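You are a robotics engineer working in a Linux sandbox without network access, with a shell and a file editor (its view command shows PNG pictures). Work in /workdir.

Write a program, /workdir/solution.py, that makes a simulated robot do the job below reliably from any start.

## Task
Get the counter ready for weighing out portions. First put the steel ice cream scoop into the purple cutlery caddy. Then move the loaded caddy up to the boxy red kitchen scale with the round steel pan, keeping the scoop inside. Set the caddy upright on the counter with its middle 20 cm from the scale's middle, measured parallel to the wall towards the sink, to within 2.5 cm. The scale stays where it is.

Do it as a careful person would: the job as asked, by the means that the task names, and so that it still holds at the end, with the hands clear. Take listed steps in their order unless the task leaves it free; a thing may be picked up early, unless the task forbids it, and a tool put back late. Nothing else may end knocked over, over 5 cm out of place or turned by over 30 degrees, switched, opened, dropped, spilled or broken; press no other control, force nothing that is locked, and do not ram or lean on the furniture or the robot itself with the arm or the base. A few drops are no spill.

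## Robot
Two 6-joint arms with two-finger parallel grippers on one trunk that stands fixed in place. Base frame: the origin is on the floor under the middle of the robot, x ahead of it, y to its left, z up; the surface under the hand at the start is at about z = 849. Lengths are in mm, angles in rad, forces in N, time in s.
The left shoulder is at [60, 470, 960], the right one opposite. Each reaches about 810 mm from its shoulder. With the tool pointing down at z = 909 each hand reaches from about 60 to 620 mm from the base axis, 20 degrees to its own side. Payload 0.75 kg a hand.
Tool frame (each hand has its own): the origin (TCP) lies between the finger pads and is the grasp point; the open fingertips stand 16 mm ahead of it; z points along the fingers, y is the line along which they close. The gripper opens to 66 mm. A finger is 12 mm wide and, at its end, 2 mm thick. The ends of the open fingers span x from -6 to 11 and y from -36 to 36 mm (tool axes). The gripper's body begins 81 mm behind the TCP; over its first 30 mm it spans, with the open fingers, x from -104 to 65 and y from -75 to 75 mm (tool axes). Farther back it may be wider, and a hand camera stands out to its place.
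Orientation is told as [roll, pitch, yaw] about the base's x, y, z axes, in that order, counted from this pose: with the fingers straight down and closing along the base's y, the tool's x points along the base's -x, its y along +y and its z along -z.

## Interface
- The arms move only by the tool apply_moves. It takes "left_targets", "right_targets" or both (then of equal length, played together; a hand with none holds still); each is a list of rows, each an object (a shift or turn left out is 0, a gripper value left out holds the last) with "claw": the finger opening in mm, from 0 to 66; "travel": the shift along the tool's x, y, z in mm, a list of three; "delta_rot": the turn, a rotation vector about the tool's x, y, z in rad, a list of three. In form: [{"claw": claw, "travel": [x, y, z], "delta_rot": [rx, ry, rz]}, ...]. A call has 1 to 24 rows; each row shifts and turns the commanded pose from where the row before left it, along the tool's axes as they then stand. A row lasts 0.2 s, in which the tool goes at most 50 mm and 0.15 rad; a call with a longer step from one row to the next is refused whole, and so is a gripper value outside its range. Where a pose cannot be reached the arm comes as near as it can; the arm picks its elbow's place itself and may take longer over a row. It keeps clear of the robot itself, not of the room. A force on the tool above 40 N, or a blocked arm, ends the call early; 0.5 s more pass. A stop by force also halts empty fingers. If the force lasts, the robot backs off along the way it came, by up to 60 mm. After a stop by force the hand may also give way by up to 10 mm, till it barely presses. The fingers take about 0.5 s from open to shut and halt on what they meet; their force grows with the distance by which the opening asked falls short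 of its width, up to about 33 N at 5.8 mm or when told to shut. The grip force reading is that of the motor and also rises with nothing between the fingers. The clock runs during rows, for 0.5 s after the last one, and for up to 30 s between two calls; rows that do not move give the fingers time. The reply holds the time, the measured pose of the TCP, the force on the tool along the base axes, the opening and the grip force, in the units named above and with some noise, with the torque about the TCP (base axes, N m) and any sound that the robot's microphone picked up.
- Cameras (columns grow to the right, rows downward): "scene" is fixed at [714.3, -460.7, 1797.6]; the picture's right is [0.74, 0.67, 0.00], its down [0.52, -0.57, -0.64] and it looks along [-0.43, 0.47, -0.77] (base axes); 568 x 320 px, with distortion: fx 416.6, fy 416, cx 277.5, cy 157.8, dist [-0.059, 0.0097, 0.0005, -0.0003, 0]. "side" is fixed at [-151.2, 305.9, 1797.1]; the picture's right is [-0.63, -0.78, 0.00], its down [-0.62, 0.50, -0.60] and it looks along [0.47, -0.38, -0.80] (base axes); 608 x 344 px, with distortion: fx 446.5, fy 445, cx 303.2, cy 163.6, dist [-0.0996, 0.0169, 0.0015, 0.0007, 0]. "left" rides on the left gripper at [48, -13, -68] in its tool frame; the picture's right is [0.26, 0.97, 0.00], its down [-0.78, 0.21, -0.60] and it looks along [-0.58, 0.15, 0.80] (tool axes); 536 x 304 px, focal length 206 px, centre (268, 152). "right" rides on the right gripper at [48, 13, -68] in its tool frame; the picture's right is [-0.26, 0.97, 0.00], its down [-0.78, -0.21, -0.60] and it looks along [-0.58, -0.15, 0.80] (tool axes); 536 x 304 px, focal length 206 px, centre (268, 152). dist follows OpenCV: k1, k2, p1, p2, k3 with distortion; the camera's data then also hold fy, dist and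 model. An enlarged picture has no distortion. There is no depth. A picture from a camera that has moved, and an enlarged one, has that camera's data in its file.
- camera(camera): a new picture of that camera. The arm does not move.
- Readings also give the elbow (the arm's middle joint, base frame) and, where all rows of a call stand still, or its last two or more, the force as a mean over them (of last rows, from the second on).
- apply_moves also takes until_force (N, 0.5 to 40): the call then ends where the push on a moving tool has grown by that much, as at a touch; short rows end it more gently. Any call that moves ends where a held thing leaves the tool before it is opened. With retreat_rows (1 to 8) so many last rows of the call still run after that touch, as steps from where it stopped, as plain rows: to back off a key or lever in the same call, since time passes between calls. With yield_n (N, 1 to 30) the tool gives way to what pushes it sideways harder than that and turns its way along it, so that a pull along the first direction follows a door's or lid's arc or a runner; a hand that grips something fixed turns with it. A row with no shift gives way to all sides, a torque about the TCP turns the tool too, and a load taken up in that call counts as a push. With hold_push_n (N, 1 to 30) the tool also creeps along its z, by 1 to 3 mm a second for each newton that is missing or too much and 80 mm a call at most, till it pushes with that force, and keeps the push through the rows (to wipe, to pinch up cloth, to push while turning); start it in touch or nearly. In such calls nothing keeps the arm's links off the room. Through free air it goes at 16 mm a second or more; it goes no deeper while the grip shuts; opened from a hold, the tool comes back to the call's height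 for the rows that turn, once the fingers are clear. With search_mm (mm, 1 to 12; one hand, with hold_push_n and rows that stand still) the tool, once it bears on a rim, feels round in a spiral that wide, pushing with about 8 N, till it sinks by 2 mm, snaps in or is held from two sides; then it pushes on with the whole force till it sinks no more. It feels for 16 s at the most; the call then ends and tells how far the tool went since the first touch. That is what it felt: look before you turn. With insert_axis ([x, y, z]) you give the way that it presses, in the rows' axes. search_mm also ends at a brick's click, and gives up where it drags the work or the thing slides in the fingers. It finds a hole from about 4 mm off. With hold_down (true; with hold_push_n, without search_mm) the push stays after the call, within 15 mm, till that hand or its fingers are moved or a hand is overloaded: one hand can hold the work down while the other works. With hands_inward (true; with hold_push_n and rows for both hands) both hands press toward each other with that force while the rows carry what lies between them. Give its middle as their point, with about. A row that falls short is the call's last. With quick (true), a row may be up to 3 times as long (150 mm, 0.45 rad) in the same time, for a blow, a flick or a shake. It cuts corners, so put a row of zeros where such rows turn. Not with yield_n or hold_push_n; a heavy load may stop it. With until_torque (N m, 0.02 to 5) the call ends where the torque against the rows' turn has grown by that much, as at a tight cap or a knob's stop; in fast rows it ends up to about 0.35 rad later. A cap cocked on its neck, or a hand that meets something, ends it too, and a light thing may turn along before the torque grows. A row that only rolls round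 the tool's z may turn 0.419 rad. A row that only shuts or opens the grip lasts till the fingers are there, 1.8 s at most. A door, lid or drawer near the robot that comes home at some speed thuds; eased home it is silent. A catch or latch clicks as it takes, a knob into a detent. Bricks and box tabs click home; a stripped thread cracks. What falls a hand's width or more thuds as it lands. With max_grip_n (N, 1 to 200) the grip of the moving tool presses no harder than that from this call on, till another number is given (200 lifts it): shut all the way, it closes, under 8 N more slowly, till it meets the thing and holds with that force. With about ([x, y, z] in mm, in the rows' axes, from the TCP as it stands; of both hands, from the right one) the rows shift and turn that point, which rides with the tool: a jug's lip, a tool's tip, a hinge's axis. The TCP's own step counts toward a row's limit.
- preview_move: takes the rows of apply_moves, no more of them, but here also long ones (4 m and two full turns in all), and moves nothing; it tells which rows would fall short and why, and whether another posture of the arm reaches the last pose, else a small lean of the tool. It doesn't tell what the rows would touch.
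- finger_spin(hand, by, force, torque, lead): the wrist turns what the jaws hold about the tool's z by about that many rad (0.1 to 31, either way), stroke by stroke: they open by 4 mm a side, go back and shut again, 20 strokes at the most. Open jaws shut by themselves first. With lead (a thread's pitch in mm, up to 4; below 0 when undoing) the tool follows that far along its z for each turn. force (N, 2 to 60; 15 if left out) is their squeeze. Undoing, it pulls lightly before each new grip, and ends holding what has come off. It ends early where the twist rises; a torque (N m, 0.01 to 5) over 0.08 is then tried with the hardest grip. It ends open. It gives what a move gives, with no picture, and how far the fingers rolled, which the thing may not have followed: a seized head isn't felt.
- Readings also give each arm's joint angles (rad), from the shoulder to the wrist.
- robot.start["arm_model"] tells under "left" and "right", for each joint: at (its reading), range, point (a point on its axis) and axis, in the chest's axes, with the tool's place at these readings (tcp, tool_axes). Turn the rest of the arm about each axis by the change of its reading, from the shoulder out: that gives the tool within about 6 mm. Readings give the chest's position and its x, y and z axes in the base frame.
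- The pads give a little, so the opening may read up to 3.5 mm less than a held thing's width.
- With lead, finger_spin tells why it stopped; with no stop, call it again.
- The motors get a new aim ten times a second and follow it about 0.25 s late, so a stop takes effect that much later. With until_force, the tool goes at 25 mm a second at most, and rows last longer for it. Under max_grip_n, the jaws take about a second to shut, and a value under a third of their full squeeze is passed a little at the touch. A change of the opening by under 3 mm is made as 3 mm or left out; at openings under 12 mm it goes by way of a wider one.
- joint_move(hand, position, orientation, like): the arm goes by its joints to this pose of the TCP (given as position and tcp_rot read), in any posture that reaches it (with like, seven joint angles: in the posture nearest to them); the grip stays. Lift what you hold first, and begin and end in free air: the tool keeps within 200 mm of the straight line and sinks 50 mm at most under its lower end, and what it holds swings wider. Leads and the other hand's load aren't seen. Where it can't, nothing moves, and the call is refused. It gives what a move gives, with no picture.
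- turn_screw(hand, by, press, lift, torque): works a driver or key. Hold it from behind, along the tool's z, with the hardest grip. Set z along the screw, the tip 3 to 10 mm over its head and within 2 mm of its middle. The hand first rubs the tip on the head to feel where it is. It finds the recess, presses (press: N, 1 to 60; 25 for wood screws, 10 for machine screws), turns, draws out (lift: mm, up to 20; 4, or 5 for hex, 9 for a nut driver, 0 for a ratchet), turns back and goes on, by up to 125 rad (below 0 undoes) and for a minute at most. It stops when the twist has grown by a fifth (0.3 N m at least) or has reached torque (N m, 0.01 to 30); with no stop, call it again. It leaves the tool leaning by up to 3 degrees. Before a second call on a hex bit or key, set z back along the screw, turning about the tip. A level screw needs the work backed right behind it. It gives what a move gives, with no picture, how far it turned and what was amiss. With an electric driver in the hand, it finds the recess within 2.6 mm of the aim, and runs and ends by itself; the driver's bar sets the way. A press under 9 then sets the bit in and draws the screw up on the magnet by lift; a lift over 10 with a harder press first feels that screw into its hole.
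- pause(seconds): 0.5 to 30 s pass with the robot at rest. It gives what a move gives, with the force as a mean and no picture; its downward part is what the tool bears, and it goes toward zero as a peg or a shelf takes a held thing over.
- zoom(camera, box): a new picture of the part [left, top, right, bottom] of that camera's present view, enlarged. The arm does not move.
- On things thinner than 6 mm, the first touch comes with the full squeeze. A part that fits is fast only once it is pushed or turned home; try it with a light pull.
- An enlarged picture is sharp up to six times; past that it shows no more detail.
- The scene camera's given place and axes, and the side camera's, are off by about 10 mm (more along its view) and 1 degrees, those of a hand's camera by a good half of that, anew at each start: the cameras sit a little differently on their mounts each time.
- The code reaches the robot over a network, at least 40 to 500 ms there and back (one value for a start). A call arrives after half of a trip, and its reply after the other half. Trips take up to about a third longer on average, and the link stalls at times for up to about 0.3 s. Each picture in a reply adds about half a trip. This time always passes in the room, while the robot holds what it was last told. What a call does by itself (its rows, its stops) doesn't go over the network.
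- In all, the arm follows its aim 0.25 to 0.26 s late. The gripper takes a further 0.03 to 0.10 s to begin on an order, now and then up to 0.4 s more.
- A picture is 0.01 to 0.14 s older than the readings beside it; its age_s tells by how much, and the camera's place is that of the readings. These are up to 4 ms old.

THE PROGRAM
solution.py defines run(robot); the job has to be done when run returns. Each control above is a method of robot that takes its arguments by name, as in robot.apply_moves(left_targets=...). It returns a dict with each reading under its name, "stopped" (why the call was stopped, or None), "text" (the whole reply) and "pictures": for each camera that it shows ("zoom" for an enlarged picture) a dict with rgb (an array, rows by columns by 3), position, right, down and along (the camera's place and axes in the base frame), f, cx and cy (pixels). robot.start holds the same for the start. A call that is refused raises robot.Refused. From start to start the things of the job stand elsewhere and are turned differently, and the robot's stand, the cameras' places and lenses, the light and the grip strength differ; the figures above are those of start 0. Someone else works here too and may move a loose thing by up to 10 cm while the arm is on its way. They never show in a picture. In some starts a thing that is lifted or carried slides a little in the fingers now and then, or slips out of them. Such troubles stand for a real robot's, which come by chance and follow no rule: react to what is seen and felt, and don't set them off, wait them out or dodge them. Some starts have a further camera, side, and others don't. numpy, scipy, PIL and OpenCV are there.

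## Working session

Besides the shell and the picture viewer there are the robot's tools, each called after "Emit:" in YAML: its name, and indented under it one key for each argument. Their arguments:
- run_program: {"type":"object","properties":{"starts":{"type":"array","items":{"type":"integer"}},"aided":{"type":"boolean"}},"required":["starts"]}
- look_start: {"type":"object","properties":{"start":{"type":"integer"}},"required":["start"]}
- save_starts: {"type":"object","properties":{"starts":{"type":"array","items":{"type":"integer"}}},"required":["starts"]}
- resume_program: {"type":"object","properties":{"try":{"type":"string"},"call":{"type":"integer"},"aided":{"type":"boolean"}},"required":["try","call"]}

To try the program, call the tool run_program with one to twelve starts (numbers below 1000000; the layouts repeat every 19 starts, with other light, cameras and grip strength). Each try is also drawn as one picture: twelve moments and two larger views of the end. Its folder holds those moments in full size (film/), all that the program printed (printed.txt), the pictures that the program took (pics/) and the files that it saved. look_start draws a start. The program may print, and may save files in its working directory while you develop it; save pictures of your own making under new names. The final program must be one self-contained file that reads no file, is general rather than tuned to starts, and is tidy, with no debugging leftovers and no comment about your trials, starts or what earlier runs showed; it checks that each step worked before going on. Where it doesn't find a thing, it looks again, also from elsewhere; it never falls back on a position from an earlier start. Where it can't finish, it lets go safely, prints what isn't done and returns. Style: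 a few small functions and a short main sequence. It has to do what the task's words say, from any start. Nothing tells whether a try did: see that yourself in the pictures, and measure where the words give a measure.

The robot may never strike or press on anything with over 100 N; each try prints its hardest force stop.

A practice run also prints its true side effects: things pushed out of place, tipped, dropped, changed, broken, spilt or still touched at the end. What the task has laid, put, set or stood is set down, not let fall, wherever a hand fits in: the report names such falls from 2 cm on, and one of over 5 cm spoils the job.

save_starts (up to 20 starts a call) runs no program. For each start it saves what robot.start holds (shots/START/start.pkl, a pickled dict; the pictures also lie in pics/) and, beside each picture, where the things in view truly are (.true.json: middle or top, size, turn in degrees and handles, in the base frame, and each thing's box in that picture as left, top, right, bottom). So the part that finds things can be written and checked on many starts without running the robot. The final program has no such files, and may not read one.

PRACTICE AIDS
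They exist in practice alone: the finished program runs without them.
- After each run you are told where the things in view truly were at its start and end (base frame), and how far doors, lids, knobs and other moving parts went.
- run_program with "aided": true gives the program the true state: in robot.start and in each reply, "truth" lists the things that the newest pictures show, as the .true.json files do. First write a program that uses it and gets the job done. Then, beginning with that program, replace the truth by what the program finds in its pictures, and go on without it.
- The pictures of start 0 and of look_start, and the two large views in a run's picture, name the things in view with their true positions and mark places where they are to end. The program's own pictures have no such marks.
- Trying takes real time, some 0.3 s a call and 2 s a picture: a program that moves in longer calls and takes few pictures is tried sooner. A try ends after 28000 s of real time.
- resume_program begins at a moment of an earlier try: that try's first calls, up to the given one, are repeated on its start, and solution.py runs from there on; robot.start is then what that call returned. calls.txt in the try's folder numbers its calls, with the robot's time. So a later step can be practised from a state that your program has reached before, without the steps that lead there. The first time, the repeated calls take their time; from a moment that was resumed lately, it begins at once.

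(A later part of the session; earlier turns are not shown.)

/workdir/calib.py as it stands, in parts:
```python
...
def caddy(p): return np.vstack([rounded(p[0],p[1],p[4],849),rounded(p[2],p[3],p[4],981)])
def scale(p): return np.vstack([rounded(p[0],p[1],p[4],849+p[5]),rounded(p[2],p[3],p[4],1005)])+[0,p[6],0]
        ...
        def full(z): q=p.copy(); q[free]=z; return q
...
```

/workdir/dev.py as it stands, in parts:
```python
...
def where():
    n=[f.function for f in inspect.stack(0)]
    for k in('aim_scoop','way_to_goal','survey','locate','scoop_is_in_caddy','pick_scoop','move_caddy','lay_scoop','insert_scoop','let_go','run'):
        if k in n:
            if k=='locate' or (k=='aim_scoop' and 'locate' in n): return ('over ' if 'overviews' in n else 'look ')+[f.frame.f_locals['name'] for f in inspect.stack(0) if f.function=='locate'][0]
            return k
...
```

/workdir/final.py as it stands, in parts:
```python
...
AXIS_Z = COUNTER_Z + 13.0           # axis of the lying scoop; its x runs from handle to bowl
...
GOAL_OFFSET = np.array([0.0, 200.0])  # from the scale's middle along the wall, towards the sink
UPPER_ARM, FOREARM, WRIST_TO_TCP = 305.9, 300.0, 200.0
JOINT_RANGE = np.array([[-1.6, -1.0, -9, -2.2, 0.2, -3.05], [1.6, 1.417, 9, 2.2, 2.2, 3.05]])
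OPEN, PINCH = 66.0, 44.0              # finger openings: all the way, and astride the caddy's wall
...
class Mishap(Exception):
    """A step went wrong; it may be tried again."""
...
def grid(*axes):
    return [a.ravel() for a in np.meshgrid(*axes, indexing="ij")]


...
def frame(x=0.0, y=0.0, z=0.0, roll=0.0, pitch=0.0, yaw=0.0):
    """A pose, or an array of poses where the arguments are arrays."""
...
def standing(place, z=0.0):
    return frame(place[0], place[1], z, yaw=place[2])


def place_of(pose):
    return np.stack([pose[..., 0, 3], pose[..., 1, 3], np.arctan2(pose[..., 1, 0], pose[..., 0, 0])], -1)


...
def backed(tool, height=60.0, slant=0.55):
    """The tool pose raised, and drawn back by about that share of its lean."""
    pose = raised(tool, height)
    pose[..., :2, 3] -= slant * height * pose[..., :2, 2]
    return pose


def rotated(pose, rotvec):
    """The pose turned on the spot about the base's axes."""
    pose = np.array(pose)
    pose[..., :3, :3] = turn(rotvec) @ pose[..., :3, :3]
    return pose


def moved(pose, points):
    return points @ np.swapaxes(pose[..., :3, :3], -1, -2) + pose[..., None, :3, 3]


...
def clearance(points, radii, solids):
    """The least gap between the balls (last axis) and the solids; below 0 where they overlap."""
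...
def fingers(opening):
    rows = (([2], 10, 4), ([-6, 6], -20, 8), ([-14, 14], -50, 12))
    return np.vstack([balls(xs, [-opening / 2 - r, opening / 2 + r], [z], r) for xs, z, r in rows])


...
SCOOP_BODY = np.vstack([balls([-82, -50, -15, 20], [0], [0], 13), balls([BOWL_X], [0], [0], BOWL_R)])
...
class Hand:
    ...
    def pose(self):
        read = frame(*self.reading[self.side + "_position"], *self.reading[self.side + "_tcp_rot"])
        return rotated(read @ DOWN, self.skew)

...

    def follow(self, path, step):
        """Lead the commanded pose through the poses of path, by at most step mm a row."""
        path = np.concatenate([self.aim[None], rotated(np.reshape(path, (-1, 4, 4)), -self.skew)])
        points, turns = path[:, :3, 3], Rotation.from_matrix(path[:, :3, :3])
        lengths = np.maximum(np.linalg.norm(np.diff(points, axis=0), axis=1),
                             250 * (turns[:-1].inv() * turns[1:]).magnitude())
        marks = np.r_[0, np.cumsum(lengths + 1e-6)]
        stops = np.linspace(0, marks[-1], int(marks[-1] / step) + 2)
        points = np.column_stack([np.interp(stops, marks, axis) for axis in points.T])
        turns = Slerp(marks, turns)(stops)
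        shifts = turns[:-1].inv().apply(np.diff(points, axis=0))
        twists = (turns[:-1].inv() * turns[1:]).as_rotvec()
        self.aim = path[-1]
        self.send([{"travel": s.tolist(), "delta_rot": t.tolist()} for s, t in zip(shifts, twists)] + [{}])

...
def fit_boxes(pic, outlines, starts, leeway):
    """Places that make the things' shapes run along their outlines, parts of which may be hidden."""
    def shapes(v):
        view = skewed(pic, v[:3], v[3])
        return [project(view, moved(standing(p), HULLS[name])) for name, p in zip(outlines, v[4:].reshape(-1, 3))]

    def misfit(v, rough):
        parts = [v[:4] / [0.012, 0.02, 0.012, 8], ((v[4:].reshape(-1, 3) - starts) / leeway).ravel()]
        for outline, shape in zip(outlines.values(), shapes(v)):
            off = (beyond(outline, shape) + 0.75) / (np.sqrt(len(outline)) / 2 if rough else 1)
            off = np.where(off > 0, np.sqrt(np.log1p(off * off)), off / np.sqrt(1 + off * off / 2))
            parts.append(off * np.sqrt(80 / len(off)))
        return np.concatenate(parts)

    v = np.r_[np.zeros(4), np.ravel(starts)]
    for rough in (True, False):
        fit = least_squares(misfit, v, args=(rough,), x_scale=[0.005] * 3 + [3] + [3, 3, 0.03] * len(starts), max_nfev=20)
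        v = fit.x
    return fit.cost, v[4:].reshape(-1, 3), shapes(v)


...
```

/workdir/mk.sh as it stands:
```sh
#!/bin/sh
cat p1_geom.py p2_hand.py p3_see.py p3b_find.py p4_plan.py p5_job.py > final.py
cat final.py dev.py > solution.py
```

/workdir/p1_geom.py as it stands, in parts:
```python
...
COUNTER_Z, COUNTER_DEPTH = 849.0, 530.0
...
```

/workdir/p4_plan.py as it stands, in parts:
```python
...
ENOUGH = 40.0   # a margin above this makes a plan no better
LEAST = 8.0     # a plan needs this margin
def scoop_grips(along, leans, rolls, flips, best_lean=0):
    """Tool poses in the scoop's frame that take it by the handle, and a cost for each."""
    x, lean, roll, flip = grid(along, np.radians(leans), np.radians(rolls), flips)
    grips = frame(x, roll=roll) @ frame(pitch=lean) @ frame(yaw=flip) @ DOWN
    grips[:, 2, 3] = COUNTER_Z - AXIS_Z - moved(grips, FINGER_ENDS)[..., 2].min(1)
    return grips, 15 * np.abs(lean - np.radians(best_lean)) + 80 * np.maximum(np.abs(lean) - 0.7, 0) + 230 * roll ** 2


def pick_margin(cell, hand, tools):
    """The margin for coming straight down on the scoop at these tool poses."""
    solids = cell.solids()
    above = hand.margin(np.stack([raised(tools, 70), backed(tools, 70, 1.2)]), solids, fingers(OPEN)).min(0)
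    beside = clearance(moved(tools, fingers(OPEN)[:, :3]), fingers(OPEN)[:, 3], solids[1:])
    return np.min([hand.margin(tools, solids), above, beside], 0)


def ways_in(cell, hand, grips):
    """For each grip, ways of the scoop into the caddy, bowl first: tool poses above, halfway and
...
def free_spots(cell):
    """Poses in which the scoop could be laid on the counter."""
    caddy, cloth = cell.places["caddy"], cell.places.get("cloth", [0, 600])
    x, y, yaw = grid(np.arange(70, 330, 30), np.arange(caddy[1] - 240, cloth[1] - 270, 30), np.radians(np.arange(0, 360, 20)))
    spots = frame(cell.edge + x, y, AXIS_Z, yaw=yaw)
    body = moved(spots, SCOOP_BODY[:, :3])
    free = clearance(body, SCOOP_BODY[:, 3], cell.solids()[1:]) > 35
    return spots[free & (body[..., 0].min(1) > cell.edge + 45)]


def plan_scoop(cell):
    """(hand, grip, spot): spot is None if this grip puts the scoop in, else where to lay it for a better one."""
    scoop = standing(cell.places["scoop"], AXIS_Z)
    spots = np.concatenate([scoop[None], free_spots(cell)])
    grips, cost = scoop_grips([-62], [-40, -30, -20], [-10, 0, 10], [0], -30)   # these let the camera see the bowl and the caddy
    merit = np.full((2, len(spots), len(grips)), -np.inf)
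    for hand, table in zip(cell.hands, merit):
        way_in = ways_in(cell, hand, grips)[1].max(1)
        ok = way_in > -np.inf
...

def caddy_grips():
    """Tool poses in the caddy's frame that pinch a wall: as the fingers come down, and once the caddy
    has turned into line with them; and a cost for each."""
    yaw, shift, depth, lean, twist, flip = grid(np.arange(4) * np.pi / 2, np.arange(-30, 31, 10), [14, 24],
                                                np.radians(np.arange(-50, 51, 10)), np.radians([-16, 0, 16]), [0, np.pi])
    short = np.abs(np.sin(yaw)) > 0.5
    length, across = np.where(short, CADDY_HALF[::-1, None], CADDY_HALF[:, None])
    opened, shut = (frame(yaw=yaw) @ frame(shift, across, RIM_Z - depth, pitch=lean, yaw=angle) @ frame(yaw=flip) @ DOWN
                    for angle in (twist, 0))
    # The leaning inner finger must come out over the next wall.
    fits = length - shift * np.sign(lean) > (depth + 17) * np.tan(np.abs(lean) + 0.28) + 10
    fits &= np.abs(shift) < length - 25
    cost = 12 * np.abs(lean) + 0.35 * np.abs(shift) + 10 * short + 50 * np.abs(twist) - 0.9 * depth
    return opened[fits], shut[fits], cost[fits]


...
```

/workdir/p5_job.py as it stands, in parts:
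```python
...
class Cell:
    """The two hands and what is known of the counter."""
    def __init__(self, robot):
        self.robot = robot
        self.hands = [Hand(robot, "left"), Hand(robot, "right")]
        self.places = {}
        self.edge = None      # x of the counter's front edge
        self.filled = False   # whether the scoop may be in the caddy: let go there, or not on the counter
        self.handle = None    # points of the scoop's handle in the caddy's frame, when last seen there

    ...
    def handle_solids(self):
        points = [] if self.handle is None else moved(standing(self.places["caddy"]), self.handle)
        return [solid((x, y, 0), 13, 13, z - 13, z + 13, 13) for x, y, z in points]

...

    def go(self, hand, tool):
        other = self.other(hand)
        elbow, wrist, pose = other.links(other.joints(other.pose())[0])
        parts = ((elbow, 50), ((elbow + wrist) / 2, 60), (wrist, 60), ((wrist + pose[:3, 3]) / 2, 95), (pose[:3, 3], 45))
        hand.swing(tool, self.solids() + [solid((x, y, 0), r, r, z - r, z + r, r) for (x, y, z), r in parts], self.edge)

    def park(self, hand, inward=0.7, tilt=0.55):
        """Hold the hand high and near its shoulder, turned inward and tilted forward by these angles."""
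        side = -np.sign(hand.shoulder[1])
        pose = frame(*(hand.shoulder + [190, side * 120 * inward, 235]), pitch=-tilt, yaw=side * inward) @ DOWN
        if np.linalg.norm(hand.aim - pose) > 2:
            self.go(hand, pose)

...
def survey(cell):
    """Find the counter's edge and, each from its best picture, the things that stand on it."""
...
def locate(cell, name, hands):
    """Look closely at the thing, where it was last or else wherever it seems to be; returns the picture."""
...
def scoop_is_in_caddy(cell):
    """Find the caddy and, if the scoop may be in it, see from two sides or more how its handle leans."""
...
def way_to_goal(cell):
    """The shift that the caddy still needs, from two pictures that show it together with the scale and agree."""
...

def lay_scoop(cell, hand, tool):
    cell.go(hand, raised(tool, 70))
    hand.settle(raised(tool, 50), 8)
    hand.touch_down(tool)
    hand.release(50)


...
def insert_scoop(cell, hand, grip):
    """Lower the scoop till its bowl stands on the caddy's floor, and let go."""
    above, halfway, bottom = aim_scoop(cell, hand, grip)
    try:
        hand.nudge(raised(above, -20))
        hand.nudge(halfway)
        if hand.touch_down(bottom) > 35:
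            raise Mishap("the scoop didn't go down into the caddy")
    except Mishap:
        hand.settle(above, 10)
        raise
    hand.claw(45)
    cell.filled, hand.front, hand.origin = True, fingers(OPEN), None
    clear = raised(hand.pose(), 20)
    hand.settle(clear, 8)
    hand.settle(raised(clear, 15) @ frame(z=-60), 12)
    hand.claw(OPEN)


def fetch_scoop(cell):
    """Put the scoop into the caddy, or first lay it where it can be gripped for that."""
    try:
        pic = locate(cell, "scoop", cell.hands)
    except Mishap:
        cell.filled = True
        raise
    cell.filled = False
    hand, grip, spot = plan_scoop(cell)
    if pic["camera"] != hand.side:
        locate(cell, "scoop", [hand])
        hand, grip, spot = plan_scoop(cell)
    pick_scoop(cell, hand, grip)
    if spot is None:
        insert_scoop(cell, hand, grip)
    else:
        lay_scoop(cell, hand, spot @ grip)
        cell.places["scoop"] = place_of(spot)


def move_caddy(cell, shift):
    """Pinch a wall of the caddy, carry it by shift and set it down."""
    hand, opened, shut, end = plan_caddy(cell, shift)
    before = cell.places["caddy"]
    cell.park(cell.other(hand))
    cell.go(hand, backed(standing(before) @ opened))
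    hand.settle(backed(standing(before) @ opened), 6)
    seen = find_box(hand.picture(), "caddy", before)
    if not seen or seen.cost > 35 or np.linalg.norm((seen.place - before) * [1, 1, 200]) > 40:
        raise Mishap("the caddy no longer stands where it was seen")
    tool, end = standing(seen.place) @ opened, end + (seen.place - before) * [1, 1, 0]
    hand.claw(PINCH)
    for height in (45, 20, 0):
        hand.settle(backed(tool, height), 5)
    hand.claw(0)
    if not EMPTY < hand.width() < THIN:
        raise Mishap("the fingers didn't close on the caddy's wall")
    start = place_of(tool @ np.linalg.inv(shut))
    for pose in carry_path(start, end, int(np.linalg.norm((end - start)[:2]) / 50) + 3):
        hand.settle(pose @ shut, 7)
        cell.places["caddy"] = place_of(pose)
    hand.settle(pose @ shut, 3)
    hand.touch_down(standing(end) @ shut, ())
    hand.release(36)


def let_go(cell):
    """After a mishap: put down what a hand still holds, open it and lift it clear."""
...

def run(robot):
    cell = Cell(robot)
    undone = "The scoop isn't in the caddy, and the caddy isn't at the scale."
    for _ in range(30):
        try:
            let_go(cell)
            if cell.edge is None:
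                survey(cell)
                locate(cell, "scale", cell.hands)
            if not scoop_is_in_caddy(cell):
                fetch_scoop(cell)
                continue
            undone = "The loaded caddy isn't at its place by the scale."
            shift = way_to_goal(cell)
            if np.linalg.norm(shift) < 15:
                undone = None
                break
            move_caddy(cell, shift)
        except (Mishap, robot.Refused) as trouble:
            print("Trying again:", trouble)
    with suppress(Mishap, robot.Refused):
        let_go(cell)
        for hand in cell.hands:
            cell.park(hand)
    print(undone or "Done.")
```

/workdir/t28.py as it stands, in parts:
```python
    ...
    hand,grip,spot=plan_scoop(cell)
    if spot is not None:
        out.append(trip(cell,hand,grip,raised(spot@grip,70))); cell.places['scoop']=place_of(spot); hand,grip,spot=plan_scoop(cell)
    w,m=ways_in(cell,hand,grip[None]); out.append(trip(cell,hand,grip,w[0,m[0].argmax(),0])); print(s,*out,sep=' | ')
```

```bash
cd /workdir && python - <<'E'
s=open('p4_plan.py').read()
old=s[s.index("    caddy, cloth = cell.places"):s.index("    spots = frame(cell.edge + x")]
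new='''    middle = cell.places["caddy"][1]
    last = cell.places["cloth"][1] - 270 if "cloth" in cell.places else middle + 240   # short of the drain board
    x, y, yaw = grid(np.arange(70, 330, 30), np.arange(middle - 240, last, 30), np.radians(np.arange(0, 360, 20)))
'''
s=s.replace(old,new)
open('p4_plan.py','w').write(s)
s=open('p5_job.py').read()
s=s.replace("    cell.filled, hand.front, hand.origin = True, fingers(OPEN), None\n","    hand.front, hand.origin = fingers(OPEN), None\n")
old=s[s.index("    if spot is None:\n        insert_scoop"):s.index("def move_caddy")]
new='''    if spot is not None:
        lay_scoop(cell, hand, spot @ grip)
        cell.places["scoop"] = place_of(spot)
        return
    try:
        insert_scoop(cell, hand, grip)
    finally:
        cell.filled = True   # even a scoop that slipped may have landed in it


'''
s=s.replace(old,new)
s=s.replace("let go there, or not on the counter","it was taken there, or isn't on the counter")
open('p5_job.py','w').write(s)
E
./mk.sh; python -m pyflakes final.py 2>&1 | head; awk 'length>120 {print FILENAME":"FNR": "length": "$0}' p[1-5]*.py; python - <<'E'
import re
s=open('/workdir/final.py').read()
for n in set(re.findall(r'^(?:def |class )?([A-Za-z_]+)',s,re.M))|set(re.findall(r'\b[A-Z][A-Z_]{2,}\b',s))|set(re.findall(r'def (\w+)',s)):
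    if len(re.findall(r'\b'+n+r'\b',s))==1: print('once',n)
E
```

```text
python3.13: No module named pyflakes
p2_hand.py:76: 125:         position, orientation, joints = (self.reading[self.side + key] for key in ("_position", "_tcp_rot", "_joint angles"))
p2_hand.py:79: 121:             self.reading = self.robot.joint_move(hand=self.side, position=position, orientation=orientation, like=joints)
p3b_find.py:48: 122:         fit = least_squares(misfit, v, args=(rough,), x_scale=[0.005] * 3 + [3] + [3, 3, 0.03] * len(starts), max_nfev=20)
p3b_find.py:133: 131:     swing, aside = grid(np.arange(-0.35, 1.0 - np.arcsin(grip[0, 2]), 0.01), np.arange(-16, 17, 2))   # beyond, the handle hides it
p3b_find.py:156: 123:     return dict(pic, rgb=pic["rgb"] * (1 - mask[..., None]), clear=pic["clear"] & (cv2.dilate(mask, np.ones((9, 9))) == 0))
p3b_find.py:161: 125:     rim = np.array([(x, y) for x in np.linspace(-52, 52, 11) for y in np.linspace(-30, 30, 7) if abs(x) > 51 or abs(y) > 29])
p4_plan.py:54: 129:     grips, cost = scoop_grips([-62], [-40, -30, -20], [-10, 0, 10], [0], -30)   # these let the camera see the bowl and the caddy
p4_plan.py:60: 123:         table[:, ok] = np.where(margin > LEAST, np.minimum(margin, way_in[ok] + 10) + 0.2 * way_in[ok] - cost[ok], -np.inf)
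p4_plan.py:67: 129:     grips, cost = scoop_grips([-62, -45, -20, 0, 15], [-50, -40, -30, -15, 0, 15, 30, 40, 50], [-18, -10, 0, 10, 18], [0, np.pi])
p4_plan.py:85: 121:                                                 np.radians(np.arange(-50, 51, 10)), np.radians([-16, 0, 16]), [0, np.pi])
p4_plan.py:111: 130:     handle = np.min([clearance(moved(backed(tools, z), inner[:, :3]), inner[:, 3], cell.handle_solids()) for z in (0, 25, 50)], 0)
p5_job.py:47: 121:         parts = ((elbow, 50), ((elbow + wrist) / 2, 60), (wrist, 60), ((wrist + pose[:3, 3]) / 2, 95), (pose[:3, 3], 45))
once Lengths
once CHAIN_APPROX_NONE
once INTER_LINEAR
once MORPH_OPEN
once RETR_EXTERNAL
```

```bash
cd /workdir && python - <<'E'
def sub(f,*pairs):
    s=open(f).read()
    for a,b in pairs:
        assert s.count(a)==1,(f,a,s.count(a))
        s=s.replace(a,b)
    open(f,'w').write(s)
def between(f,a,b):
    s=open(f).read(); return s[s.index(a):s.index(b) if b else None]
sub('p2_hand.py',
 (between('p2_hand.py','        position, orientation, joints = (','    def follow'),
'''        at, facing, joints = (self.reading[self.side + key] for key in ("_position", "_tcp_rot", "_joint angles"))
        self.aim = rotated(self.pose(), -self.skew)
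        with suppress(self.robot.Refused):
            self.reading = self.robot.joint_move(hand=self.side, position=at, orientation=facing, like=joints)

'''))
sub('p3b_find.py',
 ('''    v = np.r_[np.zeros(4), np.ravel(starts)]
''','''    v, scale = np.r_[np.zeros(4), np.ravel(starts)], [0.005] * 3 + [3] + [3, 3, 0.03] * len(starts)
'''),
 ("x_scale=[0.005] * 3 + [3] + [3, 3, 0.03] * len(starts), max_nfev=20","x_scale=scale, max_nfev=20"),
 ('''    swing, aside = grid(np.arange(-0.35, 1.0 - np.arcsin(grip[0, 2]), 0.01), np.arange(-16, 17, 2))   # beyond, the handle hides it
''','''    farthest = 1.0 - np.arcsin(grip[0, 2])   # swung farther, the bowl is hidden by the handle
    swing, aside = grid(np.arange(-0.35, farthest, 0.01), np.arange(-16, 17, 2))
'''),
 ('''    return dict(pic, rgb=pic["rgb"] * (1 - mask[..., None]), clear=pic["clear"] & (cv2.dilate(mask, np.ones((9, 9))) == 0))
''','''    clear = pic["clear"] & (cv2.dilate(mask, np.ones((9, 9))) == 0)
    return dict(pic, rgb=pic["rgb"] * (1 - mask[..., None]), clear=clear)
'''),
 ('''    rim = np.array([(x, y) for x in np.linspace(-52, 52, 11) for y in np.linspace(-30, 30, 7) if abs(x) > 51 or abs(y) > 29])
''','''    mouth = np.column_stack(grid(np.linspace(-52, 52, 11), np.linspace(-30, 30, 7)))
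    rim = mouth[(np.abs(mouth) > [51, 29]).any(1)]
'''))
sub('p4_plan.py',
 (between('p4_plan.py','def plan_scoop','def caddy_grips'),
'''def loading_merits(cell, spots, grips):
    """For each hand, spot and grip: how well a scoop that lies there could be taken and put into the caddy."""
    merit = np.full((len(cell.hands), len(spots), len(grips)), -np.inf)
    for hand, table in zip(cell.hands, merit):
        way_in = ways_in(cell, hand, grips)[1].max(1)
        ok = way_in > -np.inf
        margin = pick_margin(cell, hand, spots[:, None] @ grips[ok])
        table[:, ok] = np.where(margin > LEAST, np.minimum(margin, way_in[ok] + 10) + 0.2 * way_in[ok], -np.inf)
    return merit


def relays(cell, scoop, spots, onward):
    """(merit, hand, grip, spot) for ways to lay the scoop at another spot, given each spot's onward merit."""
    bonus = 0.2 * onward - np.linalg.norm(spots[:, :3, 3] - scoop[:3, 3], axis=1) / 60 - 22
    bonus -= 0.25 * np.maximum(cell.edge + 100 - moved(spots, SCOOP_BODY[:, :3])[..., 0].min(1), 0)
    leans = [-50, -40, -30, -15, 0, 15, 30, 40, 50]
    grips, cost = scoop_grips([-62, -45, -20, 0, 15], leans, [-18, -10, 0, 10, 18], [0, np.pi])
    cost += np.interp(grips[:, 0, 3], [-62, -45, -20, 15], [15, 0, 0, 18])
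    for hand in cell.hands:
        here = np.minimum(pick_margin(cell, hand, scoop @ grips), ENOUGH)
        for k in np.argsort(np.where(here > LEAST, cost - here, np.inf))[:24]:
            margin = np.minimum(pick_margin(cell, hand, spots @ grips[k]), here[k])
            merit = np.where(margin > LEAST, np.minimum(margin - cost[k], onward) + bonus, -np.inf)
            yield merit.max(), hand, grips[k], spots[merit.argmax()]


def plan_scoop(cell):
    """(hand, grip, spot): spot is None if this grip puts the scoop in, else where to lay it for a better one."""
    scoop = standing(cell.places["scoop"], AXIS_Z)
    spots = np.concatenate([scoop[None], free_spots(cell)])
    grips, cost = scoop_grips([-62], [-40, -30, -20], [-10, 0, 10], [0], -30)   # the camera then sees bowl and caddy
    merits = loading_merits(cell, spots, grips) - cost
    plans = [(merit.max(), hand, grips[merit.argmax()], None) for hand, merit in zip(cell.hands, merits[:, 0])]
    onward = merits.max((0, 2))
    good = np.argsort(-onward)[:400]
    merit, *plan = max(chain(plans, relays(cell, scoop, spots[good], onward[good])), key=lambda plan: plan[0])
    if merit == -np.inf:
        raise Mishap("the scoop can't be brought to the caddy from where it lies")
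    return plan


'''),
 (between('p4_plan.py','    yaw, shift, depth, lean, twist, flip = grid','    short = np.abs'),
'''    yaw, shift, depth, lean, twist, flip = grid(
        np.arange(4) * np.pi / 2, np.arange(-30, 31, 10), [14, 24],
        np.radians(np.arange(-50, 51, 10)), np.radians([-16, 0, 16]), [0, np.pi])
'''),
 ('''    handle = np.min([clearance(moved(backed(tools, z), inner[:, :3]), inner[:, 3], cell.handle_solids()) for z in (0, 25, 50)], 0)
''','''    descent = np.stack([backed(tools, height) for height in (0, 25, 50)])
    handle = clearance(moved(descent, inner[:, :3]), inner[:, 3], cell.handle_solids()).min(0)
'''))
sub('p5_job.py',
 ('''        parts = ((elbow, 50), ((elbow + wrist) / 2, 60), (wrist, 60), ((wrist + pose[:3, 3]) / 2, 95), (pose[:3, 3], 45))
''','''        tip = pose[:3, 3]
        parts = ((elbow, 50), ((elbow + wrist) / 2, 60), (wrist, 60), ((wrist + tip) / 2, 95), (tip, 45))
'''),
 ('''    def go(self, hand, tool):
''','''    def go(self, hand, tool):
        """Take the hand to that pose, clear of the things and of the other arm."""
'''),
 ('''def lay_scoop(cell, hand, tool):
''','''def lay_scoop(cell, hand, tool):
    """Lay the held scoop on the counter, with the tool at that pose."""
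'''),
 (between('p5_job.py','def run(robot)',None),
'''def next_step(cell):
    """See how things stand and do what is due; returns whether the job is seen to be done."""
    let_go(cell)
    if cell.edge is None:
        survey(cell)
        locate(cell, "scale", cell.hands)
    if not scoop_is_in_caddy(cell):
        fetch_scoop(cell)
        return False
    shift = way_to_goal(cell)
    if np.linalg.norm(shift) > NEAR_ENOUGH:
        move_caddy(cell, shift)
        return False
    return True


def run(robot):
    cell, done = Cell(robot), False
    for _ in range(MOST_STEPS):
        try:
            done = next_step(cell)
        except (Mishap, robot.Refused) as trouble:
            print("Trying again:", trouble)
        if done:
            break
    with suppress(Mishap, robot.Refused):
        let_go(cell)
        for hand in cell.hands:
            cell.park(hand)
    if done:
        print("Done: the scoop is in the caddy, and the caddy stands by the scale.")
    elif cell.handle is None:
        print("Not done: the scoop wasn't seen in the caddy, and the caddy wasn't set by the scale.")
    else:
        print("Not done: the loaded caddy isn't known to stand at its place by the scale.")
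'''))
sub('p1_geom.py',
 ('''UPPER_ARM, FOREARM''','''NEAR_ENOUGH = 15.0                  # the caddy is left once it is seen this near its goal
MOST_STEPS = 30
UPPER_ARM, FOREARM'''))
E
sed -i "s/'insert_scoop','let_go','run')/'insert_scoop','let_go','next_step','run')/" dev.py
./mk.sh; awk 'length>120 {print FILENAME":"FNR": "length}' p[1-5]*.py; python t5.py | sed 's/, /,/g' | head -8; sed -n 1,32p final.py
```

```text
0 l [0.34,0.0,-0.94] None 1.4 in 27 [0.33 0.18] pick [36.]
1 l [-0.64,0.0,-0.77] [418,109] 1.5 then l [0.64,0.0,-0.77] True in 27 [-0.33  0.18] pick [40.]
2 l [0.0,0.17,-0.98] [528,196] 1.3 then l [0.5,0.0,-0.87] True in 24 [-0.33  0.18] pick [43.]
3 r [0.5,0.0,-0.87] None 1.6 in 23 [-0.33  0.18] pick [31.]
4 l [-0.64,0.0,-0.77] [458,98] 0.9 then r [0.5,0.0,-0.87] True in 24 [-0.33  0.18] pick [30.]
5 l [-0.26,0.0,-0.97] [458,131] 0.8 then r [0.64,0.0,-0.77] True in 27 [-0.33  0.18] pick [35.]
6 l [0.34,-0.16,-0.93] None 1.0 in 24 [0.33 0.18] pick [21.]
7 l [-0.0,0.0,-1.0] [498,197] 1.2 then l [0.64,0.0,-0.77] True in 27 [-0.33  0.18] pick [40.]
"""Put the ice cream scoop into the cutlery caddy, then set the caddy beside the scale.

Lengths are in mm and angles in rad. A pose is a 4x4 matrix in the base frame, and the
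place of a thing on the counter is (x, y, yaw).
"""
from collections import namedtuple
from contextlib import suppress
from itertools import chain

import cv2
import numpy as np
from scipy.optimize import least_squares
from scipy.spatial.transform import Rotation, Slerp

COUNTER_Z, COUNTER_DEPTH = 849.0, 530.0
RIM_Z, CADDY_HALF = COUNTER_Z + 132.0, np.array([66.0, 43.5])
AXIS_Z = COUNTER_Z + 13.0           # axis of the lying scoop; its x runs from handle to bowl
BOWL_X, BOWL_R = 71.0, 24.0
GOAL_OFFSET = np.array([0.0, 200.0])  # from the scale's middle along the wall, towards the sink
NEAR_ENOUGH = 15.0                  # the caddy is left once it is seen this near its goal
MOST_STEPS = 30
UPPER_ARM, FOREARM, WRIST_TO_TCP = 305.9, 300.0, 200.0
JOINT_RANGE = np.array([[-1.6, -1.0, -9, -2.2, 0.2, -3.05], [1.6, 1.417, 9, 2.2, 2.2, 3.05]])
OPEN, PINCH = 66.0, 44.0              # finger openings: all the way, and astride the caddy's wall
EMPTY, THIN = 0.8, 12.0               # shut fingers read between these on that wall, and more on the scoop


class Mishap(Exception):
    """A step went wrong; it may be tried again."""


# ---------------------------------------------------------------- geometry
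```

```bash
cd /workdir && python - <<'E'
s=open('p1_geom.py').read()
old=s[s.index("AXIS_Z = COUNTER_Z"):s.index("class Mishap")]
new='''AXIS_Z = COUNTER_Z + 13.0              # axis of the lying scoop; its x runs from handle to bowl
BOWL_X, BOWL_R = 71.0, 24.0
GOAL_OFFSET = np.array([0.0, 200.0])   # from the scale's middle along the wall, towards the sink
NEAR_ENOUGH = 15.0                     # the caddy is left once it is seen this near its goal
MOST_STEPS = 30
UPPER_ARM, FOREARM, WRIST_TO_TCP = 305.9, 300.0, 200.0
JOINT_RANGE = np.array([[-1.6, -1.0, -9, -2.2, 0.2, -3.05], [1.6, 1.417, 9, 2.2, 2.2, 3.05]])
OPEN, PINCH = 66.0, 44.0               # finger openings: all the way, and astride the caddy's wall
EMPTY, THIN = 0.8, 12.0                # shut fingers read between these on that wall, and more on the scoop


'''
open('p1_geom.py','w').write(s.replace(old,new))
E
./mk.sh; python -c "import solution"
```

```text
(no output)
```

Emit:
run_program:
  starts: [38,39,40,41,42,43,44,45,46,47,48,49]
  aided: true

```text
start 38: the program ran to its end; ended at 265 s after 157 calls; force stops 1, the hardest at 40 N; side effects: purple caddy is still touched; picture: runs/018_start38/film.png
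truly, at the start (base frame, mm): ice cream scoop middle [374.0, 267.0, 862.0], turned 11.0 degrees; purple cutlery caddy middle [336.0, 29.0, 915.0], turned 0.0 degrees; tiled counter top [540.0, -500.0, 850.0], turned 0.0 degrees; scale pan middle [420.0, -384.0, 1047.0], slid to -0.0 (shut -2.0, open 16.0); dial scale middle [420.0, -388.0, 934.0], turned 0.0 degrees
truly, at the end (base frame, mm): ice cream scoop middle [422.0, -186.0, 926.0], turned -90.0 degrees; purple cutlery caddy middle [417.0, -189.0, 917.0], turned -71.0 degrees; tiled counter top [540.0, -500.0, 850.0], turned 0.0 degrees; dial scale middle [420.0, -388.0, 934.0], turned 0.0 degrees; scale pan middle [420.0, -384.0, 1047.0], slid to -0.0 (shut -2.0, open 16.0); drainer cover middle [539.0, 578.0, 1071.0], turned to -0.0 degrees (shut 0.0, open 112.0); blue dish cloth middle [589.0, 568.0, 1112.0], its own corners [[459.0, 428.0, 1038.0], [745.0, 428.0, 1127.0], [745.0, 705.0, 1125.0], [460.0, 704.0, 1042.0]], 86% lying open
truly, parts that move: scale pan slides from -2 (shut) to 16 (open) mm: -0 at the start, -0 to -0 on the way, -0 at the end; drainer cover turns from 0 (shut) to 112 (open) degrees: -0 at the start, -0 to -0 on the way, -0 at the end; scale needle turns from 0 (shut) to 350 (open) degrees: 0 at the start, 0 to 0 on the way, 0 at the end
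CRASH

start 39: the program ran to its end; ended at 239 s after 152 calls; force stops 1, the hardest at 40 N; side effects: purple caddy is still touched; picture: runs/018_start39/film.png
truly, at the start (base frame, mm): ice cream scoop middle [494.0, 235.0, 862.0], turned -148.0 degrees; purple cutlery caddy middle [525.0, -41.0, 915.0], turned 0.0 degrees; scale pan middle [467.0, -425.0, 1047.0], slid to -0.0 (shut -2.0, open 16.0)
truly, at the end (base frame, mm): ice cream scoop middle [495.0, -138.0, 925.0], turned -22.0 degrees; purple cutlery caddy middle [495.0, -142.0, 915.0], turned 3.0 degrees; dial scale middle [467.0, -429.0, 934.0], turned 0.0 degrees; scale pan middle [467.0, -425.0, 1047.0], slid to -0.0 (shut -2.0, open 16.0); drainer cover middle [539.0, 578.0, 1071.0], turned to -0.0 degrees (shut 0.0, open 112.0); blue dish cloth middle [589.0, 568.0, 1112.0], its own corners [[459.0, 428.0, 1038.0], [745.0, 428.0, 1127.0], [745.0, 705.0, 1125.0], [460.0, 704.0, 1042.0]], 86% lying open
truly, parts that move: scale pan slides from -2 (shut) to 16 (open) mm: -0 at the start, -0 to -0 on the way, -0 at the end; drainer cover turns from 0 (shut) to 112 (open) degrees: -0 at the start, -0 to -0 on the way, -0 at the end; scale needle turns from 0 (shut) to 350 (open) degrees: 0 at the start, 0 to 0 on the way, 0 at the end
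CRASH

start 40: the program ran to its end; ended at 304 s after 195 calls; force stops 0; side effects: purple caddy is still touched; picture: runs/018_start40/film.png
truly, at the start (base frame, mm): ice cream scoop middle [566.0, 213.0, 862.0], turned -79.0 degrees; purple cutlery caddy middle [555.0, -14.0, 915.0], turned 0.0 degrees
truly, at the end (base frame, mm): ice cream scoop middle [573.0, -372.0, 926.0], turned -43.0 degrees; purple cutlery caddy middle [572.0, -377.0, 916.0], turned -19.0 degrees; dial scale middle [572.0, -581.0, 934.0], turned 0.0 degrees; scale pan middle [572.0, -577.0, 1047.0], slid to -0.0 (shut -2.0, open 16.0); drainer cover middle [589.0, 528.0, 1071.0], turned to -0.0 degrees (shut 0.0, open 112.0); blue dish cloth middle [639.0, 518.0, 1112.0], its own corners [[509.0, 378.0, 1038.0], [795.0, 378.0, 1127.0], [795.0, 655.0, 1125.0], [510.0, 654.0, 1042.0]], 86% lying open
truly, parts that move: scale pan slides from -2 (shut) to 16 (open) mm: -0 at the start, -0 to -0 on the way, -0 at the end; drainer cover turns from 0 (shut) to 112 (open) degrees: -0 at the start, -0 to -0 on the way, -0 at the end; hot water pot lid turns from 0 (shut) to 80 (open) degrees: -0 at the start, -0 to -0 on the way, -0 at the end; hot water pump plate slides from 0 (shut) to 22 (open) mm: -0 at the start, -0 to -0 on the way, -0 at the end; scale needle turns from 0 (shut) to 350 (open) degrees: 0 at the start, 0 to 0 on the way, 0 at the end
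CRASH

start 41: the program ran to its end; ended at 169 s after 100 calls; force stops 0; side effects: purple caddy is still touched; picture: runs/018_start41/film.png
truly, at the start (base frame, mm): ice cream scoop middle [307.0, 122.0, 862.0], turned 117.0 degrees; purple cutlery caddy middle [556.0, -76.0, 915.0], turned 0.0 degrees; scale pan middle [517.0, -414.0, 1047.0], slid to -0.0 (shut -2.0, open 16.0); dial scale middle [517.0, -418.0, 934.0], turned 0.0 degrees
truly, at the end (base frame, mm): ice cream scoop middle [508.0, -204.0, 928.0], turned -14.0 degrees; purple cutlery caddy middle [510.0, -215.0, 917.0], turned 3.0 degrees; dial scale middle [517.0, -418.0, 934.0], turned 0.0 degrees; scale pan middle [517.0, -414.0, 1047.0], slid to -0.0 (shut -2.0, open 16.0); drainer cover middle [539.0, 478.0, 1071.0], turned to -0.0 degrees (shut 0.0, open 112.0); blue dish cloth middle [589.0, 468.0, 1112.0], its own corners [[459.0, 328.0, 1038.0], [745.0, 328.0, 1127.0], [745.0, 605.0, 1125.0], [460.0, 604.0, 1042.0]], 86% lying open
truly, parts that move: scale pan slides from -2 (shut) to 16 (open) mm: -0 at the start, -0 to -0 on the way, -0 at the end; drainer cover turns from 0 (shut) to 112 (open) degrees: -0 at the start, -0 to -0 on the way, -0 at the end; scale needle turns from 0 (shut) to 350 (open) degrees: 0 at the start, 0 to 0 on the way, 0 at the end
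CRASH

start 42: the program ran to its end; ended at 261 s after 180 calls; force stops 0; side effects: purple caddy is still touched; picture: runs/018_start42/film.png
truly, at the start (base frame, mm): ice cream scoop middle [619.0, 123.0, 862.0], turned 145.0 degrees; purple cutlery caddy middle [598.0, -142.0, 915.0], turned 0.0 degrees; tiled counter top [640.0, -600.0, 850.0], turned 0.0 degrees; drainer cover middle [639.0, 478.0, 1071.0], turned to -0.0 degrees (shut 0.0, open 112.0); scale pan middle [542.0, -442.0, 1047.0], slid to -0.0 (shut -2.0, open 16.0); blue dish cloth middle [689.0, 468.0, 1112.0], its own corners [[559.0, 328.0, 1038.0], [845.0, 328.0, 1127.0], [845.0, 605.0, 1125.0], [560.0, 604.0, 1042.0]], 86% lying open; dial scale middle [542.0, -446.0, 934.0], turned 0.0 degrees
truly, at the end (base frame, mm): ice cream scoop middle [546.0, -233.0, 926.0], turned -19.0 degrees; purple cutlery caddy middle [547.0, -241.0, 915.0], turned 3.0 degrees; tiled counter top [640.0, -600.0, 850.0], turned 0.0 degrees; dial scale middle [542.0, -446.0, 934.0], turned 0.0 degrees; scale pan middle [542.0, -442.0, 1047.0], slid to -0.0 (shut -2.0, open 16.0); drainer cover middle [639.0, 478.0, 1071.0], turned to -0.0 degrees (shut 0.0, open 112.0)
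truly, parts that move: drainer cover turns from 0 (shut) to 112 (open) degrees: -0 at the start, -0 to -0 on the way, -0 at the end; scale pan slides from -2 (shut) to 16 (open) mm: -0 at the start, -0 to -0 on the way, -0 at the end; scale needle turns from 0 (shut) to 350 (open) degrees: 0 at the start, 0 to 0 on the way, 0 at the end
CRASH

start 43: the program ran to its end; ended at 253 s after 155 calls; force stops 0; side effects: purple caddy is still touched; picture: runs/018_start43/film.png
truly, at the start (base frame, mm): ice cream scoop middle [481.0, 103.0, 862.0], turned 134.0 degrees; purple cutlery caddy middle [533.0, -169.0, 915.0], turned 0.0 degrees; tiled counter top [640.0, -550.0, 850.0], turned 0.0 degrees; drainer cover middle [639.0, 528.0, 1071.0], turned to -0.0 degrees (shut 0.0, open 112.0); scale pan middle [645.0, -337.0, 1047.0], slid to -0.0 (shut -2.0, open 16.0); blue dish cloth middle [689.0, 518.0, 1112.0], its own corners [[559.0, 378.0, 1038.0], [845.0, 378.0, 1127.0], [845.0, 655.0, 1125.0], [560.0, 654.0, 1042.0]], 86% lying open; dial scale middle [645.0, -341.0, 934.0], turned 0.0 degrees
truly, at the end (base frame, mm): ice cream scoop middle [652.0, -125.0, 924.0], turned -44.0 degrees; purple cutlery caddy middle [650.0, -129.0, 915.0], turned -19.0 degrees; dial scale middle [645.0, -341.0, 934.0], turned 0.0 degrees; scale pan middle [645.0, -337.0, 1047.0], slid to -0.0 (shut -2.0, open 16.0); drainer cover middle [639.0, 528.0, 1071.0], turned to -0.0 degrees (shut 0.0, open 112.0)
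truly, parts that move: drainer cover turns from 0 (shut) to 112 (open) degrees: -0 at the start, -0 to -0 on the way, -0 at the end; scale pan slides from -2 (shut) to 16 (open) mm: -0 at the start, -0 to -0 on the way, -0 at the end; scale needle turns from 0 (shut) to 350 (open) degrees: 0 at the start, 0 to 0 on the way, 0 at the end
CRASH

start 44: the program ran to its end; ended at 688 s after 386 calls; force stops 0; side effects: purple caddy is still touched; picture: runs/018_start44/film.png
truly, at the start (base frame, mm): ice cream scoop middle [413.0, 169.0, 862.0], turned 83.0 degrees; purple cutlery caddy middle [552.0, 62.0, 915.0], turned 0.0 degrees; tiled counter top [590.0, -550.0, 850.0], turned 0.0 degrees; scale pan middle [471.0, -333.0, 1047.0], slid to -0.0 (shut -2.0, open 16.0); dial scale middle [471.0, -337.0, 934.0], turned 0.0 degrees
truly, at the end (base frame, mm): ice cream scoop middle [488.0, -73.0, 927.0], turned -109.0 degrees; purple cutlery caddy middle [488.0, -80.0, 915.0], turned -77.0 degrees; tiled counter top [590.0, -550.0, 850.0], turned 0.0 degrees; scale pan middle [471.0, -333.0, 1047.0], slid to -0.0 (shut -2.0, open 16.0); dial scale middle [471.0, -337.0, 934.0], turned 0.0 degrees
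truly, parts that move: scale pan slides from -2 (shut) to 16 (open) mm: -0 at the start, -0 to -0 on the way, -0 at the end; drainer cover turns from 0 (shut) to 112 (open) degrees: -0 at the start, -0 to -0 on the way, -0 at the end; scale needle turns from 0 (shut) to 350 (open) degrees: 0 at the start, 0 to 0 on the way, 0 at the end
CRASH

start 45: the program ran to its end; ended at 307 s after 167 calls; force stops 0; side effects: purple caddy is still touched; picture: runs/018_start45/film.png
truly, at the start (base frame, mm): ice cream scoop middle [481.0, 211.0, 862.0], turned 112.0 degrees; purple cutlery caddy middle [428.0, -43.0, 915.0], turned 0.0 degrees; scale pan middle [621.0, -339.0, 1047.0], slid to -0.0 (shut -2.0, open 16.0)
truly, at the end (base frame, mm): ice cream scoop middle [614.0, -132.0, 924.0], turned -49.0 degrees; purple cutlery caddy middle [614.0, -134.0, 915.0], turned -20.0 degrees; tiled counter top [590.0, -550.0, 850.0], turned 0.0 degrees; dial scale middle [621.0, -343.0, 934.0], turned 0.0 degrees; scale pan middle [621.0, -339.0, 1047.0], slid to -0.0 (shut -2.0, open 16.0); drainer cover middle [589.0, 528.0, 1071.0], turned to -0.0 degrees (shut 0.0, open 112.0); blue dish cloth middle [639.0, 518.0, 1112.0], its own corners [[509.0, 378.0, 1038.0], [795.0, 378.0, 1127.0], [795.0, 655.0, 1125.0], [510.0, 654.0, 1042.0]], 86% lying open
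truly, parts that move: scale pan slides from -2 (shut) to 16 (open) mm: -0 at the start, -0 to -0 on the way, -0 at the end; drainer cover turns from 0 (shut) to 112 (open) degrees: -0 at the start, -0 to -0 on the way, -0 at the end
CRASH

start 46: the program ran to its end; ended at 330 s after 213 calls; force stops 0; side effects: purple caddy is still touched; picture: runs/018_start46/film.png
truly, at the start (base frame, mm): ice cream scoop middle [575.0, 197.0, 862.0], turned -117.0 degrees; purple cutlery caddy middle [551.0, -187.0, 915.0], turned 0.0 degrees; tiled counter top [640.0, -550.0, 850.0], turned 0.0 degrees; drainer cover middle [639.0, 528.0, 1071.0], turned to -0.0 degrees (shut 0.0, open 112.0); blue dish cloth middle [689.0, 518.0, 1112.0], its own corners [[559.0, 378.0, 1038.0], [845.0, 378.0, 1127.0], [845.0, 655.0, 1125.0], [560.0, 654.0, 1042.0]], 86% lying open; scale pan middle [572.0, -486.0, 1047.0], slid to -0.0 (shut -2.0, open 16.0)
truly, at the end (base frame, mm): ice cream scoop middle [592.0, -273.0, 932.0], turned -151.0 degrees; purple cutlery caddy middle [572.0, -283.0, 916.0], turned 0.0 degrees; tiled counter top [640.0, -550.0, 850.0], turned 0.0 degrees; dial scale middle [572.0, -490.0, 934.0], turned 0.0 degrees; scale pan middle [572.0, -486.0, 1047.0], slid to -0.0 (shut -2.0, open 16.0); drainer cover middle [639.0, 528.0, 1071.0], turned to -0.0 degrees (shut 0.0, open 112.0)
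truly, parts that move: drainer cover turns from 0 (shut) to 112 (open) degrees: -0 at the start, -0 to -0 on the way, -0 at the end; scale pan slides from -2 (shut) to 16 (open) mm: -0 at the start, -0 to -0 on the way, -0 at the end
CRASH

start 47: the program ran to its end; ended at 195 s after 119 calls; force stops 0; side effects: purple caddy is still touched; picture: runs/018_start47/film.png
truly, at the start (base frame, mm): ice cream scoop middle [399.0, 144.0, 862.0], turned -11.0 degrees; purple cutlery caddy middle [309.0, -53.0, 915.0], turned 0.0 degrees; drainer cover middle [539.0, 528.0, 1071.0], turned to -0.0 degrees (shut 0.0, open 112.0); blue dish cloth middle [589.0, 518.0, 1112.0], its own corners [[459.0, 378.0, 1038.0], [745.0, 378.0, 1127.0], [745.0, 655.0, 1125.0], [460.0, 654.0, 1042.0]], 86% lying open; scale pan middle [491.0, -520.0, 1047.0], slid to -0.0 (shut -2.0, open 16.0); covered dish drainer middle [638.0, 528.0, 990.0], turned 0.0 degrees; dial scale middle [491.0, -524.0, 934.0], turned 0.0 degrees
truly, at the end (base frame, mm): ice cream scoop middle [490.0, -321.0, 923.0], turned -26.0 degrees; purple cutlery caddy middle [491.0, -324.0, 916.0], turned 1.0 degrees; dial scale middle [491.0, -524.0, 934.0], turned 0.0 degrees; scale pan middle [491.0, -520.0, 1047.0], slid to -0.0 (shut -2.0, open 16.0); drainer cover middle [539.0, 528.0, 1071.0], turned to -0.0 degrees (shut 0.0, open 112.0); blue dish cloth middle [589.0, 518.0, 1112.0], its own corners [[459.0, 378.0, 1038.0], [745.0, 378.0, 1127.0], [745.0, 655.0, 1125.0], [460.0, 654.0, 1042.0]], 86% lying open
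truly, parts that move: drainer cover turns from 0 (shut) to 112 (open) degrees: -0 at the start, -0 to -0 on the way, -0 at the end; scale pan slides from -2 (shut) to 16 (open) mm: -0 at the start, -0 to -0 on the way, -0 at the end
CRASH

start 48: the program ran to its end; ended at 306 s after 177 calls; force stops 0; side effects: purple caddy is still touched; picture: runs/018_start48/film.png
truly, at the start (base frame, mm): ice cream scoop middle [539.0, 79.0, 862.0], turned -179.0 degrees; purple cutlery caddy middle [348.0, -92.0, 915.0], turned 0.0 degrees; drainer cover middle [539.0, 478.0, 1071.0], turned to -0.0 degrees (shut 0.0, open 112.0); blue dish cloth middle [589.0, 468.0, 1112.0], its own corners [[459.0, 328.0, 1038.0], [745.0, 328.0, 1127.0], [745.0, 605.0, 1125.0], [460.0, 604.0, 1042.0]], 86% lying open; scale pan middle [536.0, -508.0, 1047.0], slid to -0.0 (shut -2.0, open 16.0); covered dish drainer middle [638.0, 478.0, 990.0], turned 0.0 degrees
truly, at the end (base frame, mm): ice cream scoop middle [531.0, -313.0, 931.0], turned -4.0 degrees; purple cutlery caddy middle [537.0, -299.0, 919.0], turned -3.0 degrees; dial scale middle [536.0, -512.0, 934.0], turned 0.0 degrees; scale pan middle [536.0, -508.0, 1047.0], slid to -0.0 (shut -2.0, open 16.0); drainer cover middle [539.0, 478.0, 1071.0], turned to -0.0 degrees (shut 0.0, open 112.0); blue dish cloth middle [589.0, 468.0, 1112.0], its own corners [[459.0, 328.0, 1038.0], [745.0, 328.0, 1127.0], [745.0, 605.0, 1125.0], [460.0, 604.0, 1042.0]], 86% lying open
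truly, parts that move: drainer cover turns from 0 (shut) to 112 (open) degrees: -0 at the start, -0 to -0 on the way, -0 at the end; scale pan slides from -2 (shut) to 16 (open) mm: -0 at the start, -0 to -0 on the way, -0 at the end; scale needle turns from 0 (shut) to 350 (open) degrees: 0 at the start, 0 to 0 on the way, 0 at the end
CRASH

start 49: the program ran to its end; ended at 241 s after 146 calls; force stops 0; side effects: purple caddy is still touched; picture: runs/018_start49/film.png
truly, at the start (base frame, mm): ice cream scoop middle [497.0, 236.0, 862.0], turned -39.0 degrees; purple cutlery caddy middle [419.0, -120.0, 915.0], turned 0.0 degrees; tiled counter top [590.0, -550.0, 850.0], turned 0.0 degrees; drainer cover middle [589.0, 528.0, 1071.0], turned to -0.0 degrees (shut 0.0, open 112.0); blue dish cloth middle [639.0, 518.0, 1112.0], its own corners [[509.0, 378.0, 1038.0], [795.0, 378.0, 1127.0], [795.0, 655.0, 1125.0], [510.0, 654.0, 1042.0]], 86% lying open
truly, at the end (base frame, mm): ice cream scoop middle [632.0, -146.0, 926.0], turned -45.0 degrees; purple cutlery caddy middle [638.0, -152.0, 915.0], turned -16.0 degrees; tiled counter top [590.0, -550.0, 850.0], turned 0.0 degrees; dial scale middle [639.0, -354.0, 934.0], turned 0.0 degrees; scale pan middle [639.0, -350.0, 1047.0], slid to -0.0 (shut -2.0, open 16.0); drainer cover middle [589.0, 528.0, 1071.0], turned to -0.0 degrees (shut 0.0, open 112.0); blue dish cloth middle [639.0, 518.0, 1112.0], its own corners [[509.0, 378.0, 1038.0], [795.0, 378.0, 1127.0], [795.0, 655.0, 1125.0], [510.0, 654.0, 1042.0]], 86% lying open
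truly, parts that move: drainer cover turns from 0 (shut) to 112 (open) degrees: -0 at the start, -0 to -0 on the way, -0 at the end; scale pan slides from -2 (shut) to 16 (open) mm: -0 at the start, -0 to -0 on the way, -0 at the end
CRASH
```

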